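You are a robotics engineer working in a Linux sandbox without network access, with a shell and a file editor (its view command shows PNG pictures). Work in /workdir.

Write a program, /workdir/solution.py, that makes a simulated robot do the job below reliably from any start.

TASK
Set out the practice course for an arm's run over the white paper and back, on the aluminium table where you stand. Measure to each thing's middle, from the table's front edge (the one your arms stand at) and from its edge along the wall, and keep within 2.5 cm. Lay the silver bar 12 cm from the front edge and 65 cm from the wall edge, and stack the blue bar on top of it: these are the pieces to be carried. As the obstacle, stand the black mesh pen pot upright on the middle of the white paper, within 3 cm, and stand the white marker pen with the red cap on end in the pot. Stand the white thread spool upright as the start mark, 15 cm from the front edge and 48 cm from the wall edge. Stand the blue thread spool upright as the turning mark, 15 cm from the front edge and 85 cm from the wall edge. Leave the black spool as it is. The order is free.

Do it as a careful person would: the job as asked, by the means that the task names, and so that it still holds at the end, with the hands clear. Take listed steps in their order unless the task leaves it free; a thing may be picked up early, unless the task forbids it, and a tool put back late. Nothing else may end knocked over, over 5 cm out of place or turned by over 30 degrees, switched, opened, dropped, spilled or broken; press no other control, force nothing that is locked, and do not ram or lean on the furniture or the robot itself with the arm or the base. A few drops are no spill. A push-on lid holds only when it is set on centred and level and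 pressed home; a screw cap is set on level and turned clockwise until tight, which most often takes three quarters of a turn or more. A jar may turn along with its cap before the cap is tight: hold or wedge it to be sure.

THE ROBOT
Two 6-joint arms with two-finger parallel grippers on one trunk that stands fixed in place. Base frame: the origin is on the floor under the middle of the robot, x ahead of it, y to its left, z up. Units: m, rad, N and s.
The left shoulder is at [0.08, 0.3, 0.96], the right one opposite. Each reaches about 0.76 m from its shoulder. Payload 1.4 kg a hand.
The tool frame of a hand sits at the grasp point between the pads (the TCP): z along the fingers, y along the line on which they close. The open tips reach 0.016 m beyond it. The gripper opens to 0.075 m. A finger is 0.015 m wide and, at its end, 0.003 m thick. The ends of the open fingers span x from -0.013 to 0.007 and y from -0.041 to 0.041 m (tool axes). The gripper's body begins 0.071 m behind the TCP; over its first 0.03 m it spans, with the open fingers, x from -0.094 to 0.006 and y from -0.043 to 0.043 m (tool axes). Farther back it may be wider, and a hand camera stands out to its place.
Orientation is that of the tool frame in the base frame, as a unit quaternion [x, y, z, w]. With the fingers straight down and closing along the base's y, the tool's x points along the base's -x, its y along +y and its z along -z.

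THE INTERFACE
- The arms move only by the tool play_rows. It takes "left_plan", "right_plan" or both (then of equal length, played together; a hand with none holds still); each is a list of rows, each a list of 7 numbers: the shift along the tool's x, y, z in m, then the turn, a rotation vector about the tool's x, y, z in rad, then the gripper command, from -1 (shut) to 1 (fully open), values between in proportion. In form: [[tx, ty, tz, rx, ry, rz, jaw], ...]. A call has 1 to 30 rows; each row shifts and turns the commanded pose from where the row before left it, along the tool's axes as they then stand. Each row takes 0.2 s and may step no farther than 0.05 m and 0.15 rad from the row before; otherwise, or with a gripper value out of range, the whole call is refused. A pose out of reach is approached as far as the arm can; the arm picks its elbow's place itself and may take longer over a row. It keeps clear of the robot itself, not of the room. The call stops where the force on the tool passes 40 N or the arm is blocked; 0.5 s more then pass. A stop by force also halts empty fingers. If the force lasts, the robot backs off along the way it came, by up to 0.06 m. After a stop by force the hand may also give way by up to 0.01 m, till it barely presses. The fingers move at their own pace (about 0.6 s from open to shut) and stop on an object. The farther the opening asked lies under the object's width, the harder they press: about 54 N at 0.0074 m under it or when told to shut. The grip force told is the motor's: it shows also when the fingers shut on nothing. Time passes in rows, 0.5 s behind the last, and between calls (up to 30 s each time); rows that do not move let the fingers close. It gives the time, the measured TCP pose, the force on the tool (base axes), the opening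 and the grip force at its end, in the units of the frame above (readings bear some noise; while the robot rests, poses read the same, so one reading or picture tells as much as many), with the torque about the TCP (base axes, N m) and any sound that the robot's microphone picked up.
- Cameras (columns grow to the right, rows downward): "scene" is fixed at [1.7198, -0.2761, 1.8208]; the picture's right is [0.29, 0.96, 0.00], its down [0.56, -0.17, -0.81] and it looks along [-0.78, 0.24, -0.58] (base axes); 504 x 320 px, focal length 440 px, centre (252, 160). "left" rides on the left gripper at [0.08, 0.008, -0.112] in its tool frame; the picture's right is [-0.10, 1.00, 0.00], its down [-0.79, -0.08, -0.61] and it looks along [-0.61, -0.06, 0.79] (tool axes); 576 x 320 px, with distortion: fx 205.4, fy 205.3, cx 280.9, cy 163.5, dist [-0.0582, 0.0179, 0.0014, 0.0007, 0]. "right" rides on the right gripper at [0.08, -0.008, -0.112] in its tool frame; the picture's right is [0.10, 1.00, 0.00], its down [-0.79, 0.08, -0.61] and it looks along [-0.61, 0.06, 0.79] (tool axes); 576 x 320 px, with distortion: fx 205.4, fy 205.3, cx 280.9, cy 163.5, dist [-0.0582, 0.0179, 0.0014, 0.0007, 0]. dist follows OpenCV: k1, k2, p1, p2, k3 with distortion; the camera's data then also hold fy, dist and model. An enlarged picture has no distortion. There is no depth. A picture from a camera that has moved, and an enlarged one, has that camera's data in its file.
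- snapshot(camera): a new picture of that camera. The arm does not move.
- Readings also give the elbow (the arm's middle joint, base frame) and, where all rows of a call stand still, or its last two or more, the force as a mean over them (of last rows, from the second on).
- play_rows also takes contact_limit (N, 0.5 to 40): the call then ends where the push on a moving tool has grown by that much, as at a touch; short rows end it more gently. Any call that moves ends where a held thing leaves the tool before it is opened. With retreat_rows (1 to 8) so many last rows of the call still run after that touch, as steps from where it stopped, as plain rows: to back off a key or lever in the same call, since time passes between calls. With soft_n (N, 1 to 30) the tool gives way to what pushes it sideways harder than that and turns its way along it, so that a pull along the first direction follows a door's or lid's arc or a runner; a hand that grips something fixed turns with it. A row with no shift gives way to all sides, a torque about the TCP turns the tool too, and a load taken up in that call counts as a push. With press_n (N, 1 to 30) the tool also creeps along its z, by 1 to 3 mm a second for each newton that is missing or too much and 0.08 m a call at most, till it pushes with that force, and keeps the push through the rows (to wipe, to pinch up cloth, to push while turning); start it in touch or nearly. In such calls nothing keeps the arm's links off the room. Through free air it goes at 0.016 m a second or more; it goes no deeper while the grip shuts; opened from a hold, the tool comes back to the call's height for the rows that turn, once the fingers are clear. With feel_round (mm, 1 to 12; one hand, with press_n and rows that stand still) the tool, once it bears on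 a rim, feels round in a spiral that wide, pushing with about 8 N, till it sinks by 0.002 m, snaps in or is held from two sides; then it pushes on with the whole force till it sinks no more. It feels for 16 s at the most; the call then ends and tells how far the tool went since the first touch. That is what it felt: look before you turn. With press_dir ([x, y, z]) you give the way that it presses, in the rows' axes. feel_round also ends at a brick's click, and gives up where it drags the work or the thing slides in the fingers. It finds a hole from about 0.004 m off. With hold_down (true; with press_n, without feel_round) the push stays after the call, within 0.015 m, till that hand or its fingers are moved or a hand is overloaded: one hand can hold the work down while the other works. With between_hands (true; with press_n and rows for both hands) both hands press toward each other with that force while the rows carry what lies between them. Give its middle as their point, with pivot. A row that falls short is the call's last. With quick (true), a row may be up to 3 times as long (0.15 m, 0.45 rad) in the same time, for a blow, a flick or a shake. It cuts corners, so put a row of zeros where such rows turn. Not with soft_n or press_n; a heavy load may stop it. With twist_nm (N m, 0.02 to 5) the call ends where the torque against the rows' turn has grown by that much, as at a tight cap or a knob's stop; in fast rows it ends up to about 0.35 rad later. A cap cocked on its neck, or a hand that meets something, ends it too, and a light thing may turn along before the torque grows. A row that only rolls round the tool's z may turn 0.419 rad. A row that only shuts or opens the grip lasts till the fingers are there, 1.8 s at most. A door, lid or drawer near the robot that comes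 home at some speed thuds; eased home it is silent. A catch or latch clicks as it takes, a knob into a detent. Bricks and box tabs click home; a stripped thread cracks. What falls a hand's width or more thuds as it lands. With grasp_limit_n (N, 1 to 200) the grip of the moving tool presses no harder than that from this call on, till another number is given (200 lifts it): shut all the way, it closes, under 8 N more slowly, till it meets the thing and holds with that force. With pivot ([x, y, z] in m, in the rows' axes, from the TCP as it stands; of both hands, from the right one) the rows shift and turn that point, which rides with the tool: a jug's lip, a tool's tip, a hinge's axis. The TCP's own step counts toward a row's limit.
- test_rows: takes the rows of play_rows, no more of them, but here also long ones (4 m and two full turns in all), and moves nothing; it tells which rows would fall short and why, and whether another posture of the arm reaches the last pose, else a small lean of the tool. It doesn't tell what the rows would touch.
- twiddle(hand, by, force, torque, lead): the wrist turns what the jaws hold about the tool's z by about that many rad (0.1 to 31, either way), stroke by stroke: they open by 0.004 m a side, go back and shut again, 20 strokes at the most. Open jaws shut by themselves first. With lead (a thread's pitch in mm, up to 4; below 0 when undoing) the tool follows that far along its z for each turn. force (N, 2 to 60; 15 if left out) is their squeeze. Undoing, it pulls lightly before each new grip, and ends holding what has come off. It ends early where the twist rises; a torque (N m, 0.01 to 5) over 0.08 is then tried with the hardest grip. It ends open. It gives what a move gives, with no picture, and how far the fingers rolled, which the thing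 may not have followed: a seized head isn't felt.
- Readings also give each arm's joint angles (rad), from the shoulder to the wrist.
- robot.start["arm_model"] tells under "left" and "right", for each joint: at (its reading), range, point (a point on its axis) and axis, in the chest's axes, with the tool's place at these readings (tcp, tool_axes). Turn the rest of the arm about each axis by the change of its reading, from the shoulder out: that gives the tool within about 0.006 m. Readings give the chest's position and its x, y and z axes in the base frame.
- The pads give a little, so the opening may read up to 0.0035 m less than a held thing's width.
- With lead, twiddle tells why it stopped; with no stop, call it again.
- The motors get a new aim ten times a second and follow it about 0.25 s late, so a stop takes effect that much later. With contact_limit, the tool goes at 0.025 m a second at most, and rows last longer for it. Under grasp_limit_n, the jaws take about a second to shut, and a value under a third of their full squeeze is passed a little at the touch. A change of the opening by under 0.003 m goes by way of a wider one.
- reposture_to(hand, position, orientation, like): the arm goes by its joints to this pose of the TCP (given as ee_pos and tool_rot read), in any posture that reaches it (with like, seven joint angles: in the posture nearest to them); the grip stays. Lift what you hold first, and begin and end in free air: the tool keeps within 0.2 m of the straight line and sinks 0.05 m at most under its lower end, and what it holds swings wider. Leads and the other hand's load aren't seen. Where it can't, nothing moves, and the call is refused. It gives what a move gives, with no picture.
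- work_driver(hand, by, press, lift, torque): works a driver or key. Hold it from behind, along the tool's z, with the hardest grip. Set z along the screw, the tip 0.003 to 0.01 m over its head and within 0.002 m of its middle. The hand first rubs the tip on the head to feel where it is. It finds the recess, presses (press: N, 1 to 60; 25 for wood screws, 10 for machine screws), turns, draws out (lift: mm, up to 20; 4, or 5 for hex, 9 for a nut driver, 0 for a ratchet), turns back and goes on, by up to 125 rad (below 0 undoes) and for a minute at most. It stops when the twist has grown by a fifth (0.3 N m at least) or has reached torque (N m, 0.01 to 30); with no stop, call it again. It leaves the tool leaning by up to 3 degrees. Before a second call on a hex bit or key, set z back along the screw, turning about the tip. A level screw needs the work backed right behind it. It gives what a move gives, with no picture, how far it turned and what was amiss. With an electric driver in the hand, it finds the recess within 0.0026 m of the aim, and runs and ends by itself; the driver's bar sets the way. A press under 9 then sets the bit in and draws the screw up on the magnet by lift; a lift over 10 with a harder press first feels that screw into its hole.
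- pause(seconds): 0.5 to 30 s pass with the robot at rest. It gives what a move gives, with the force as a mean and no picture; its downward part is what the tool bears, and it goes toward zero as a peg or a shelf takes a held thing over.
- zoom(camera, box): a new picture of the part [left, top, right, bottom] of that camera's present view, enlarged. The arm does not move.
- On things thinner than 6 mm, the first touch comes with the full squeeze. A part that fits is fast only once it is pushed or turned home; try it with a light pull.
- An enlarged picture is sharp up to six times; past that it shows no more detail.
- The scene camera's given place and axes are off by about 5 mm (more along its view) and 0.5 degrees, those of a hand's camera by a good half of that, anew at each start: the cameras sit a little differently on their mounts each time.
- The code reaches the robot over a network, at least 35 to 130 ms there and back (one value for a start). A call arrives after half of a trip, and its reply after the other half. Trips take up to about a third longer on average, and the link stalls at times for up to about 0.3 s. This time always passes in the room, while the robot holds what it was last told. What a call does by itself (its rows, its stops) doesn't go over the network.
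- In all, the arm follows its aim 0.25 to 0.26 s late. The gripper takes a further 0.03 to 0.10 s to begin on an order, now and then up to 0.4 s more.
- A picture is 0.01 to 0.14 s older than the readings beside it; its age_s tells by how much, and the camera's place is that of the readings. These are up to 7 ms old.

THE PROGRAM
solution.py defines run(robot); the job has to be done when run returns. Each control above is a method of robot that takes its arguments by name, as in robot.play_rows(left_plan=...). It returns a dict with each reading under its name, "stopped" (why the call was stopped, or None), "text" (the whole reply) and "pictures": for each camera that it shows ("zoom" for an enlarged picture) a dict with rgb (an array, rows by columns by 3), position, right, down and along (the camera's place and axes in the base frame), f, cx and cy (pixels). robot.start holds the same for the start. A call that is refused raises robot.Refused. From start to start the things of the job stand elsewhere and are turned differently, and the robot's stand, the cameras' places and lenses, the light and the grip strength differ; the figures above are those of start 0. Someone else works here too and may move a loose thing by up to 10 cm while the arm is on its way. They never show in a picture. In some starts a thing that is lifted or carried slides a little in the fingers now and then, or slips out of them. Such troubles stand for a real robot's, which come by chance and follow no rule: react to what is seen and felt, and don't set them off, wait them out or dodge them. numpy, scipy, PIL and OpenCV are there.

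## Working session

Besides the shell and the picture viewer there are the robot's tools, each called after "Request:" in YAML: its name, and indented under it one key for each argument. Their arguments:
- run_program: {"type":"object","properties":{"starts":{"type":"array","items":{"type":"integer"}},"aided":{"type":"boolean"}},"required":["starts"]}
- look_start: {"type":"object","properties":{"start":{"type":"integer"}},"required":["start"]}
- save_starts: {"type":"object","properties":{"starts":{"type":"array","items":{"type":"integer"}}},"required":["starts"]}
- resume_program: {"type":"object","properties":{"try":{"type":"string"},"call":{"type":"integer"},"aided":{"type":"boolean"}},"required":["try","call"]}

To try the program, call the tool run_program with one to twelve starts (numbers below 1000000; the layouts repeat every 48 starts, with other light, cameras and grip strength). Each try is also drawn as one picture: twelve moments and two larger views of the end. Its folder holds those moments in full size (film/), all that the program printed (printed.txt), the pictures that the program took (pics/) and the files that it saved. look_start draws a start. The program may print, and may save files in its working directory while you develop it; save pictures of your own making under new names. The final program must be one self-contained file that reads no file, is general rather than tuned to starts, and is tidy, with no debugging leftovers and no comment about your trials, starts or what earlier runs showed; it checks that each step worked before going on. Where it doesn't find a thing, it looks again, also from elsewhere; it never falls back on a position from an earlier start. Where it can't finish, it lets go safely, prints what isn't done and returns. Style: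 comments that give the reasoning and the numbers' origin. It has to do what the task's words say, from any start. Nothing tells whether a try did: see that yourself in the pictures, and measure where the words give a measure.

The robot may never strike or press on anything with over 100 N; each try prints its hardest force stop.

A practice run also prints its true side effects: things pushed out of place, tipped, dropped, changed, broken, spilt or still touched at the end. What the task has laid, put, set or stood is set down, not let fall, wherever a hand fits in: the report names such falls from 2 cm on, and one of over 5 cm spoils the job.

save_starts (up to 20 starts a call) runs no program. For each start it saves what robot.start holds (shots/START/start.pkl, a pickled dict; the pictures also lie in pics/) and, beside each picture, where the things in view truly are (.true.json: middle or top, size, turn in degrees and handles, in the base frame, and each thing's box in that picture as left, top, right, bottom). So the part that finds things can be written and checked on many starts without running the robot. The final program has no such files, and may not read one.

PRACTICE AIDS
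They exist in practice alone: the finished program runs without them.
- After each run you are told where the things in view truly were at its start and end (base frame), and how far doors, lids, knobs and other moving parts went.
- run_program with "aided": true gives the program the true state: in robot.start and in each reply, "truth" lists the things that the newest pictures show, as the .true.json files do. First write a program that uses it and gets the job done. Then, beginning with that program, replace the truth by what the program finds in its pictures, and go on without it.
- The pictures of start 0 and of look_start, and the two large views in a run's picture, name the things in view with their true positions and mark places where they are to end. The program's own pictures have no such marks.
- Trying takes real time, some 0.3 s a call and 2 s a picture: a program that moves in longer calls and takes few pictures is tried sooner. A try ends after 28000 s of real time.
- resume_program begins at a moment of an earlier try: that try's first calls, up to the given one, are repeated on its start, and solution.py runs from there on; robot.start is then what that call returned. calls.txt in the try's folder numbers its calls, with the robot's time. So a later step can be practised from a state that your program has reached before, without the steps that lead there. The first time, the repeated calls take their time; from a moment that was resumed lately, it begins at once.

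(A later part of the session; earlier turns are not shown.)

Request:
run_program:
  starts: [144,146,151,152,156,157,159,160,161,163,164,165]
  aided: true

```text
start 144: the program ran to its end; ended at 349 s after 268 calls; force stops 0; side effects: pen pot tipped; picture: runs/024_start144/film.png
truly, at the start (base frame, m): raw aluminium bar middle [0.712, 0.091, 0.863], turned -88.0 degrees; aluminium table top top [0.871, 0.146, 0.85], turned -90.0 degrees; finished anodised bar middle [0.688, 0.397, 0.862], turned 64.0 degrees; pen pot middle [0.743, -0.13, 0.899], turned 177.0 degrees; sheet of paper middle [0.718, 0.102, 0.85]; marker pen middle [0.501, 0.274, 0.859], turned -155.0 degrees; part-used thread spool middle [0.464, -0.03, 0.895], turned 70.0 degrees; part-used thread spool middle [0.479, -0.347, 0.895], turned 0.0 degrees; computer plug middle [0.43, -0.55, 0.838], turned -90.0 degrees; thread spool middle [0.647, 0.495, 0.895], turned -90.0 degrees; power lead middle [0.636, -0.551, 0.836]
truly, at the end (base frame, m): raw aluminium bar middle [0.483, 0.088, 0.862], turned -88.0 degrees; aluminium table top top [0.871, 0.146, 0.85], turned -90.0 degrees; finished anodised bar middle [0.688, 0.397, 0.862], turned 64.0 degrees; pen pot middle [0.743, 0.068, 0.89], turned -127.0 degrees; sheet of paper middle [0.693, 0.107, 0.85]; marker pen middle [0.501, 0.274, 0.859], turned -155.0 degrees; part-used thread spool middle [0.464, -0.03, 0.895], turned 70.0 degrees; part-used thread spool middle [0.479, -0.347, 0.895], turned 0.0 degrees; computer plug middle [0.43, -0.55, 0.838], turned -90.0 degrees
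truly, parts that move: main switch turns from 0 (shut) to 90 (open) degrees: 90 at the start, 90 to 90 on the way, 90 at the end
toppled
Not in place: blue bar, white spool, pot, blue spool, marker

start 146: the program ran to its end; ended at 648 s after 504 calls; force stops 0; side effects: none; picture: runs/024_start146/film.png
truly, at the start (base frame, m): raw aluminium bar middle [0.725, 0.096, 0.863], turned -88.0 degrees; aluminium table top top [0.871, 0.146, 0.85], turned -90.0 degrees; finished anodised bar middle [0.653, 0.359, 0.862], turned -56.0 degrees; pen pot middle [0.611, -0.151, 0.899], turned -7.0 degrees; sheet of paper middle [0.718, 0.102, 0.85]; marker pen middle [0.453, 0.109, 0.859], turned -127.0 degrees; part-used thread spool middle [0.497, -0.02, 0.895], turned 162.0 degrees; part-used thread spool middle [0.575, -0.255, 0.895], turned 141.0 degrees; computer plug middle [0.43, -0.55, 0.838], turned -90.0 degrees; thread spool middle [0.647, 0.495, 0.895], turned -90.0 degrees; power lead middle [0.636, -0.551, 0.836]; keyboard lead middle [0.674, -0.603, 0.82]
truly, at the end (base frame, m): raw aluminium bar middle [0.484, 0.1, 0.862], turned -88.0 degrees; aluminium table top top [0.871, 0.146, 0.85], turned -90.0 degrees; finished anodised bar middle [0.653, 0.359, 0.862], turned -56.0 degrees; pen pot middle [0.718, 0.11, 0.899], turned -127.0 degrees; sheet of paper middle [0.706, 0.122, 0.85]; marker pen middle [0.449, 0.39, 0.859], turned 45.0 degrees; part-used thread spool middle [0.497, -0.02, 0.895], turned 162.0 degrees; part-used thread spool middle [0.575, -0.255, 0.895], turned 141.0 degrees; computer plug middle [0.43, -0.55, 0.838], turned -90.0 degrees
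truly, parts that move: main switch turns from 0 (shut) to 90 (open) degrees: 90 at the start, 90 to 90 on the way, 90 at the end; feeder ram slides from 0 (shut) to 124 (open) mm: 0 at the start, 0 to 0 on the way, 0 at the end
Not in place: blue bar, white spool, pot, blue spool, marker

start 151: the program ran to its end; ended at 712 s after 541 calls; force stops 0; side effects: none; picture: runs/024_start151/film.png
truly, at the start (base frame, m): raw aluminium bar middle [0.676, 0.11, 0.863], turned -87.0 degrees; aluminium table top top [0.822, 0.146, 0.85], turned -90.0 degrees; finished anodised bar middle [0.628, 0.282, 0.862], turned 67.0 degrees; pen pot middle [0.566, -0.111, 0.899], turned 92.0 degrees; sheet of paper middle [0.668, 0.102, 0.85]; marker pen middle [0.496, 0.325, 0.859], turned 147.0 degrees; part-used thread spool middle [0.417, -0.093, 0.895], turned 95.0 degrees; part-used thread spool middle [0.473, -0.322, 0.895], turned 168.0 degrees; computer plug middle [0.38, -0.55, 0.838], turned -90.0 degrees; thread spool middle [0.597, 0.495, 0.895], turned -90.0 degrees; power lead middle [0.586, -0.551, 0.836]; keyboard lead middle [0.624, -0.603, 0.82]
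truly, at the end (base frame, m): raw aluminium bar middle [0.43, 0.092, 0.862], turned -91.0 degrees; aluminium table top top [0.822, 0.146, 0.85], turned -90.0 degrees; finished anodised bar middle [0.628, 0.282, 0.862], turned 67.0 degrees; pen pot middle [0.579, -0.157, 0.899], turned 115.0 degrees; sheet of paper middle [0.666, 0.102, 0.85]; marker pen middle [0.496, 0.325, 0.859], turned 147.0 degrees; part-used thread spool middle [0.417, -0.093, 0.895], turned 95.0 degrees; part-used thread spool middle [0.473, -0.322, 0.895], turned 168.0 degrees; computer plug middle [0.38, -0.55, 0.838], turned -90.0 degrees
truly, parts that move: main switch turns from 0 (shut) to 90 (open) degrees: 90 at the start, 90 to 90 on the way, 90 at the end
Not in place: blue bar, white spool, pot, blue spool, marker

start 152: the program ran to its end; ended at 543 s after 449 calls; force stops 0; side effects: none; picture: runs/024_start152/film.png
truly, at the start (base frame, m): raw aluminium bar middle [0.666, 0.099, 0.863], turned -87.0 degrees; aluminium table top top [0.822, 0.146, 0.85], turned -90.0 degrees; finished anodised bar middle [0.607, 0.369, 0.862], turned -19.0 degrees; pen pot middle [0.597, -0.18, 0.899], turned 0.0 degrees; sheet of paper middle [0.668, 0.102, 0.85]; marker pen middle [0.435, 0.181, 0.859], turned 158.0 degrees; part-used thread spool middle [0.396, -0.024, 0.895], turned -109.0 degrees; part-used thread spool middle [0.444, -0.297, 0.895], turned 44.0 degrees; thread spool middle [0.597, 0.495, 0.895], turned -90.0 degrees; power lead middle [0.586, -0.551, 0.836]; main switch middle [0.22, 0.58, 0.748], turned to 90.0 degrees (shut 0.0, open 90.0); keyboard lead middle [0.624, -0.603, 0.82]
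truly, at the end (base frame, m): raw aluminium bar middle [0.431, 0.095, 0.862], turned -88.0 degrees; aluminium table top top [0.822, 0.146, 0.85], turned -90.0 degrees; finished anodised bar middle [0.607, 0.369, 0.862], turned -19.0 degrees; pen pot middle [0.668, 0.11, 0.899], turned -74.0 degrees; sheet of paper middle [0.653, 0.132, 0.85]; marker pen middle [0.435, 0.181, 0.859], turned 158.0 degrees; part-used thread spool middle [0.396, -0.024, 0.895], turned -109.0 degrees; part-used thread spool middle [0.444, -0.297, 0.895], turned 44.0 degrees; computer plug middle [0.38, -0.55, 0.838], turned -90.0 degrees; main switch middle [0.22, 0.58, 0.748], turned to 90.0 degrees (shut 0.0, open 90.0)
truly, parts that move: main switch turns from 0 (shut) to 90 (open) degrees: 90 at the start, 90 to 90 on the way, 90 at the end; feeder ram slides from 0 (shut) to 124 (open) mm: 0 at the start, 0 to 0 on the way, 0 at the end
Not in place: blue bar, white spool, pot, blue spool, marker

start 156: the program ran to its end; ended at 302 s after 217 calls; force stops 0; side effects: pen pot tipped; picture: runs/024_start156/film.png
truly, at the start (base frame, m): raw aluminium bar middle [0.665, 0.145, 0.863], turned -88.0 degrees; aluminium table top top [0.822, 0.196, 0.85], turned -90.0 degrees; finished anodised bar middle [0.607, 0.39, 0.862], turned -149.0 degrees; pen pot middle [0.594, -0.071, 0.899], turned 177.0 degrees; sheet of paper middle [0.668, 0.152, 0.85]; marker pen middle [0.357, 0.14, 0.859], turned -150.0 degrees; part-used thread spool middle [0.409, 0.024, 0.895], turned -87.0 degrees; part-used thread spool middle [0.454, -0.241, 0.895], turned 74.0 degrees; computer plug middle [0.38, -0.5, 0.838], turned -90.0 degrees; thread spool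 middle [0.597, 0.545, 0.895], turned -90.0 degrees; power lead middle [0.586, -0.501, 0.836]; keyboard lead middle [0.624, -0.553, 0.82]
truly, at the end (base frame, m): raw aluminium bar middle [0.431, 0.143, 0.862], turned -90.0 degrees; aluminium table top top [0.822, 0.196, 0.85], turned -90.0 degrees; finished anodised bar middle [0.607, 0.39, 0.862], turned -149.0 degrees; pen pot middle [0.703, 0.145, 0.912], turned -134.0 degrees; sheet of paper middle [0.667, 0.152, 0.85]; marker pen middle [0.43, 0.432, 0.859], turned 23.0 degrees; part-used thread spool middle [0.409, 0.024, 0.895], turned -87.0 degrees; part-used thread spool middle [0.454, -0.241, 0.895], turned 74.0 degrees; computer plug middle [0.38, -0.5, 0.838], turned -90.0 degrees
truly, parts that move: main switch turns from 0 (shut) to 90 (open) degrees: 90 at the start, 90 to 90 on the way, 90 at the end; feeder ram slides from 0 (shut) to 124 (open) mm: 0 at the start, 0 to 0 on the way, 0 at the end
Stopped: the right arm stays 0.033 m off its aim
Not in place: blue bar, white spool, blue spool, marker

start 157: the program ran to its end; ended at 559 s after 490 calls; force stops 0; side effects: none; picture: runs/024_start157/film.png
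truly, at the start (base frame, m): raw aluminium bar middle [0.666, 0.106, 0.863], turned -87.0 degrees; aluminium table top top [0.822, 0.146, 0.85], turned -90.0 degrees; finished anodised bar middle [0.563, 0.362, 0.862], turned -95.0 degrees; pen pot middle [0.638, -0.247, 0.899], turned 6.0 degrees; sheet of paper middle [0.668, 0.102, 0.85]; marker pen middle [0.359, 0.17, 0.859], turned 74.0 degrees; part-used thread spool middle [0.436, -0.108, 0.895], turned 38.0 degrees; part-used thread spool middle [0.467, -0.198, 0.895], turned 145.0 degrees; computer plug middle [0.38, -0.55, 0.838], turned -90.0 degrees; thread spool middle [0.597, 0.495, 0.895], turned -90.0 degrees; power lead middle [0.586, -0.551, 0.836]; keyboard lead middle [0.624, -0.603, 0.82]
truly, at the end (base frame, m): raw aluminium bar middle [0.432, 0.097, 0.862], turned -91.0 degrees; aluminium table top top [0.822, 0.146, 0.85], turned -90.0 degrees; finished anodised bar middle [0.563, 0.362, 0.862], turned -95.0 degrees; pen pot middle [0.675, 0.109, 0.899], turned 35.0 degrees; sheet of paper middle [0.644, 0.105, 0.85]; marker pen middle [0.359, 0.17, 0.859], turned 74.0 degrees; part-used thread spool middle [0.436, -0.108, 0.895], turned 38.0 degrees; part-used thread spool middle [0.467, -0.198, 0.895], turned 145.0 degrees; computer plug middle [0.38, -0.55, 0.838], turned -90.0 degrees
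truly, parts that move: main switch turns from 0 (shut) to 90 (open) degrees: 90 at the start, 90 to 90 on the way, 90 at the end
Not in place: blue bar, white spool, blue spool, marker

start 159: the program ran to its end; ended at 376 s after 299 calls; force stops 0; side effects: none; picture: runs/024_start159/film.png
truly, at the start (base frame, m): raw aluminium bar middle [0.713, 0.159, 0.863], turned -88.0 degrees; aluminium table top top [0.871, 0.196, 0.85], turned -90.0 degrees; finished anodised bar middle [0.592, 0.354, 0.862], turned 115.0 degrees; pen pot middle [0.7, -0.19, 0.899], turned 98.0 degrees; sheet of paper middle [0.718, 0.152, 0.85]; marker pen middle [0.438, 0.321, 0.859], turned 50.0 degrees; part-used thread spool middle [0.499, 0.0, 0.895], turned 166.0 degrees; part-used thread spool middle [0.523, -0.266, 0.895], turned 90.0 degrees; computer plug middle [0.43, -0.5, 0.838], turned -90.0 degrees; power lead middle [0.636, -0.501, 0.836]; thread spool middle [0.647, 0.545, 0.895], turned -90.0 degrees; keyboard lead middle [0.674, -0.553, 0.82]
truly, at the end (base frame, m): raw aluminium bar middle [0.482, 0.141, 0.862], turned -89.0 degrees; aluminium table top top [0.871, 0.196, 0.85], turned -90.0 degrees; finished anodised bar middle [0.592, 0.354, 0.862], turned 115.0 degrees; pen pot middle [0.716, 0.155, 0.899], turned 67.0 degrees; sheet of paper middle [0.707, 0.152, 0.85]; marker pen middle [0.438, 0.321, 0.859], turned 50.0 degrees; part-used thread spool middle [0.499, 0.0, 0.895], turned 166.0 degrees; part-used thread spool middle [0.523, -0.266, 0.895], turned 90.0 degrees; computer plug middle [0.43, -0.5, 0.838], turned -90.0 degrees
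truly, parts that move: main switch turns from 0 (shut) to 90 (open) degrees: 90 at the start, 90 to 90 on the way, 90 at the end
Not in place: blue bar, white spool, pot, blue spool, marker

start 160: the program ran to its end; ended at 354 s after 294 calls; force stops 0; side effects: pen pot tipped; paper was pushed out of place; picture: runs/024_start160/film.png
truly, at the start (base frame, m): raw aluminium bar middle [0.677, 0.098, 0.863], turned -87.0 degrees; aluminium table top top [0.822, 0.146, 0.85], turned -90.0 degrees; finished anodised bar middle [0.554, 0.348, 0.862], turned -81.0 degrees; pen pot middle [0.722, -0.127, 0.899], turned 179.0 degrees; sheet of paper middle [0.668, 0.102, 0.85]; marker pen middle [0.47, 0.139, 0.859], turned -160.0 degrees; part-used thread spool middle [0.431, -0.091, 0.895], turned 133.0 degrees; part-used thread spool middle [0.46, -0.337, 0.895], turned -115.0 degrees; computer plug middle [0.38, -0.55, 0.838], turned -90.0 degrees; thread spool middle [0.597, 0.495, 0.895], turned -90.0 degrees; power lead middle [0.586, -0.551, 0.836]; keyboard lead middle [0.624, -0.603, 0.82]
truly, at the end (base frame, m): raw aluminium bar middle [0.43, 0.096, 0.862], turned -90.0 degrees; aluminium table top top [0.822, 0.146, 0.85], turned -90.0 degrees; finished anodised bar middle [0.554, 0.348, 0.862], turned -81.0 degrees; pen pot middle [0.625, 0.102, 0.912], turned -151.0 degrees; sheet of paper middle [0.621, 0.126, 0.85]; marker pen middle [0.427, 0.474, 0.859], turned 44.0 degrees; part-used thread spool middle [0.431, -0.091, 0.895], turned 133.0 degrees; part-used thread spool middle [0.46, -0.337, 0.895], turned -115.0 degrees; computer plug middle [0.38, -0.55, 0.838], turned -90.0 degrees; thread spool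 middle [0.597, 0.495, 0.895], turned -90.0 degrees
truly, parts that move: main switch turns from 0 (shut) to 90 (open) degrees: 90 at the start, 90 to 90 on the way, 90 at the end; feeder ram slides from 0 (shut) to 124 (open) mm: 0 at the start, 0 to 0 on the way, 0 at the end
toppled
Not in place: blue bar, white spool, pot, blue spool, marker

start 161: the program ran to its end; ended at 600 s after 506 calls; force stops 0; side effects: none; picture: runs/024_start161/film.png
truly, at the start (base frame, m): raw aluminium bar middle [0.716, 0.09, 0.863], turned -88.0 degrees; aluminium table top top [0.871, 0.146, 0.85], turned -90.0 degrees; finished anodised bar middle [0.659, 0.295, 0.862], turned -30.0 degrees; pen pot middle [0.636, -0.196, 0.899], turned -90.0 degrees; sheet of paper middle [0.718, 0.102, 0.85]; marker pen middle [0.49, 0.115, 0.859], turned 42.0 degrees; part-used thread spool middle [0.465, -0.086, 0.895], turned -42.0 degrees; part-used thread spool middle [0.51, -0.259, 0.895], turned 106.0 degrees; computer plug middle [0.43, -0.55, 0.838], turned -90.0 degrees; thread spool middle [0.647, 0.495, 0.895], turned -90.0 degrees; main switch middle [0.27, 0.58, 0.748], turned to 90.0 degrees (shut 0.0, open 90.0); power lead middle [0.636, -0.551, 0.836]; keyboard lead middle [0.674, -0.603, 0.82]
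truly, at the end (base frame, m): raw aluminium bar middle [0.484, 0.091, 0.862], turned -90.0 degrees; aluminium table top top [0.871, 0.146, 0.85], turned -90.0 degrees; finished anodised bar middle [0.659, 0.295, 0.862], turned -31.0 degrees; pen pot middle [0.709, 0.1, 0.899], turned 37.0 degrees; sheet of paper middle [0.686, 0.088, 0.85]; marker pen middle [0.453, 0.384, 0.859], turned 45.0 degrees; part-used thread spool middle [0.465, -0.086, 0.895], turned -42.0 degrees; part-used thread spool middle [0.51, -0.259, 0.895], turned 106.0 degrees; main switch middle [0.27, 0.58, 0.748], turned to 90.0 degrees (shut 0.0, open 90.0); computer plug middle [0.43, -0.55, 0.838], turned -90.0 degrees
truly, parts that move: main switch turns from 0 (shut) to 90 (open) degrees: 90 at the start, 90 to 90 on the way, 90 at the end
Not in place: blue bar, white spool, pot, blue spool, marker

start 163: the program ran to its end; ended at 691 s after 522 calls; force stops 1, the hardest at 40 N; side effects: none; picture: runs/024_start163/film.png
truly, at the start (base frame, m): raw aluminium bar middle [0.67, 0.144, 0.863], turned -87.0 degrees; aluminium table top top [0.822, 0.196, 0.85], turned -90.0 degrees; finished anodised bar middle [0.601, 0.367, 0.862], turned -55.0 degrees; pen pot middle [0.648, -0.059, 0.899], turned 9.0 degrees; sheet of paper middle [0.668, 0.152, 0.85]; marker pen middle [0.44, 0.238, 0.859], turned -159.0 degrees; part-used thread spool middle [0.438, -0.062, 0.895], turned 139.0 degrees; part-used thread spool middle [0.504, -0.24, 0.895], turned -169.0 degrees; computer plug middle [0.38, -0.5, 0.838], turned -90.0 degrees; thread spool middle [0.597, 0.545, 0.895], turned -90.0 degrees; power lead middle [0.586, -0.501, 0.836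]; keyboard lead middle [0.624, -0.553, 0.82]
truly, at the end (base frame, m): raw aluminium bar middle [0.426, 0.15, 0.862], turned -1.0 degrees; aluminium table top top [0.822, 0.196, 0.85], turned -90.0 degrees; finished anodised bar middle [0.601, 0.367, 0.862], turned -55.0 degrees; pen pot middle [0.677, 0.151, 0.899], turned 101.0 degrees; sheet of paper middle [0.653, 0.161, 0.85]; marker pen middle [0.438, 0.241, 0.859], turned -150.0 degrees; part-used thread spool middle [0.438, -0.062, 0.895], turned 139.0 degrees; part-used thread spool middle [0.504, -0.24, 0.895], turned -169.0 degrees; computer plug middle [0.38, -0.5, 0.838], turned -90.0 degrees
truly, parts that move: main switch turns from 0 (shut) to 90 (open) degrees: 90 at the start, 90 to 90 on the way, 90 at the end; feeder ram slides from 0 (shut) to 124 (open) mm: 0 at the start, 0 to 0 on the way, 0 at the end
Not in place: blue bar, white spool, blue spool, marker

start 164: the program ran to its end; ended at 667 s after 498 calls; force stops 0; side effects: none; picture: runs/024_start164/film.png
truly, at the start (base frame, m): raw aluminium bar middle [0.709, 0.06, 0.863], turned -87.0 degrees; aluminium table top top [0.871, 0.096, 0.85], turned -90.0 degrees; finished anodised bar middle [0.665, 0.357, 0.862], turned 87.0 degrees; pen pot middle [0.626, -0.286, 0.899], turned 179.0 degrees; sheet of paper middle [0.718, 0.052, 0.85]; marker pen middle [0.503, 0.288, 0.859], turned 141.0 degrees; part-used thread spool middle [0.443, -0.078, 0.895], turned 54.0 degrees; part-used thread spool middle [0.515, -0.22, 0.895], turned -152.0 degrees; thread spool middle [0.647, 0.445, 0.895], turned -90.0 degrees; main switch middle [0.27, 0.53, 0.748], turned to 90.0 degrees (shut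 0.0, open 90.0); computer plug middle [0.43, -0.6, 0.838], turned -90.0 degrees; power lead middle [0.636, -0.601, 0.836]
truly, at the end (base frame, m): raw aluminium bar middle [0.482, 0.041, 0.862], turned -90.0 degrees; aluminium table top top [0.871, 0.096, 0.85], turned -90.0 degrees; finished anodised bar middle [0.665, 0.357, 0.862], turned 87.0 degrees; pen pot middle [0.707, 0.05, 0.899], turned -127.0 degrees; sheet of paper middle [0.691, 0.043, 0.85]; marker pen middle [0.503, 0.288, 0.859], turned 141.0 degrees; part-used thread spool middle [0.443, -0.078, 0.895], turned 54.0 degrees; part-used thread spool middle [0.515, -0.22, 0.895], turned -152.0 degrees; main switch middle [0.27, 0.53, 0.748], turned to 90.0 degrees (shut 0.0, open 90.0)
truly, parts that move: main switch turns from 0 (shut) to 90 (open) degrees: 90 at the start, 90 to 90 on the way, 90 at the end
Not in place: blue bar, white spool, pot, blue spool, marker

start 165: the program ran to its end; ended at 381 s after 312 calls; force stops 0; side effects: pen pot tipped; picture: runs/024_start165/film.png
truly, at the start (base frame, m): raw aluminium bar middle [0.676, 0.06, 0.863], turned -87.0 degrees; aluminium table top top [0.822, 0.096, 0.85], turned -90.0 degrees; finished anodised bar middle [0.618, 0.3, 0.862], turned -158.0 degrees; pen pot middle [0.693, -0.241, 0.899], turned 81.0 degrees; sheet of paper middle [0.668, 0.052, 0.85]; marker pen middle [0.432, 0.245, 0.859], turned 164.0 degrees; part-used thread spool middle [0.396, -0.072, 0.895], turned -42.0 degrees; part-used thread spool middle [0.463, -0.376, 0.895], turned 75.0 degrees; thread spool middle [0.597, 0.445, 0.895], turned -90.0 degrees; computer plug middle [0.38, -0.6, 0.838], turned -90.0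 degrees; power lead middle [0.586, -0.601, 0.836]
truly, at the end (base frame, m): raw aluminium bar middle [0.429, 0.045, 0.863], turned -89.0 degrees; aluminium table top top [0.822, 0.096, 0.85], turned -90.0 degrees; finished anodised bar middle [0.618, 0.3, 0.862], turned -158.0 degrees; pen pot middle [0.718, 0.004, 0.89], turned -137.0 degrees; sheet of paper middle [0.647, 0.06, 0.85]; marker pen middle [0.432, 0.245, 0.859], turned 164.0 degrees; part-used thread spool middle [0.396, -0.072, 0.895], turned -42.0 degrees; part-used thread spool middle [0.463, -0.376, 0.895], turned 75.0 degrees; computer plug middle [0.38, -0.6, 0.838], turned -90.0 degrees
truly, parts that move: main switch turns from 0 (shut) to 90 (open) degrees: 90 at the start, 90 to 90 on the way, 90 at the end; feeder ram slides from 0 (shut) to 124 (open) mm: 0 at the start, 0 to 0 on the way, 0 at the end
toppled
Not in place: blue bar, white spool, blue spool, marker
```

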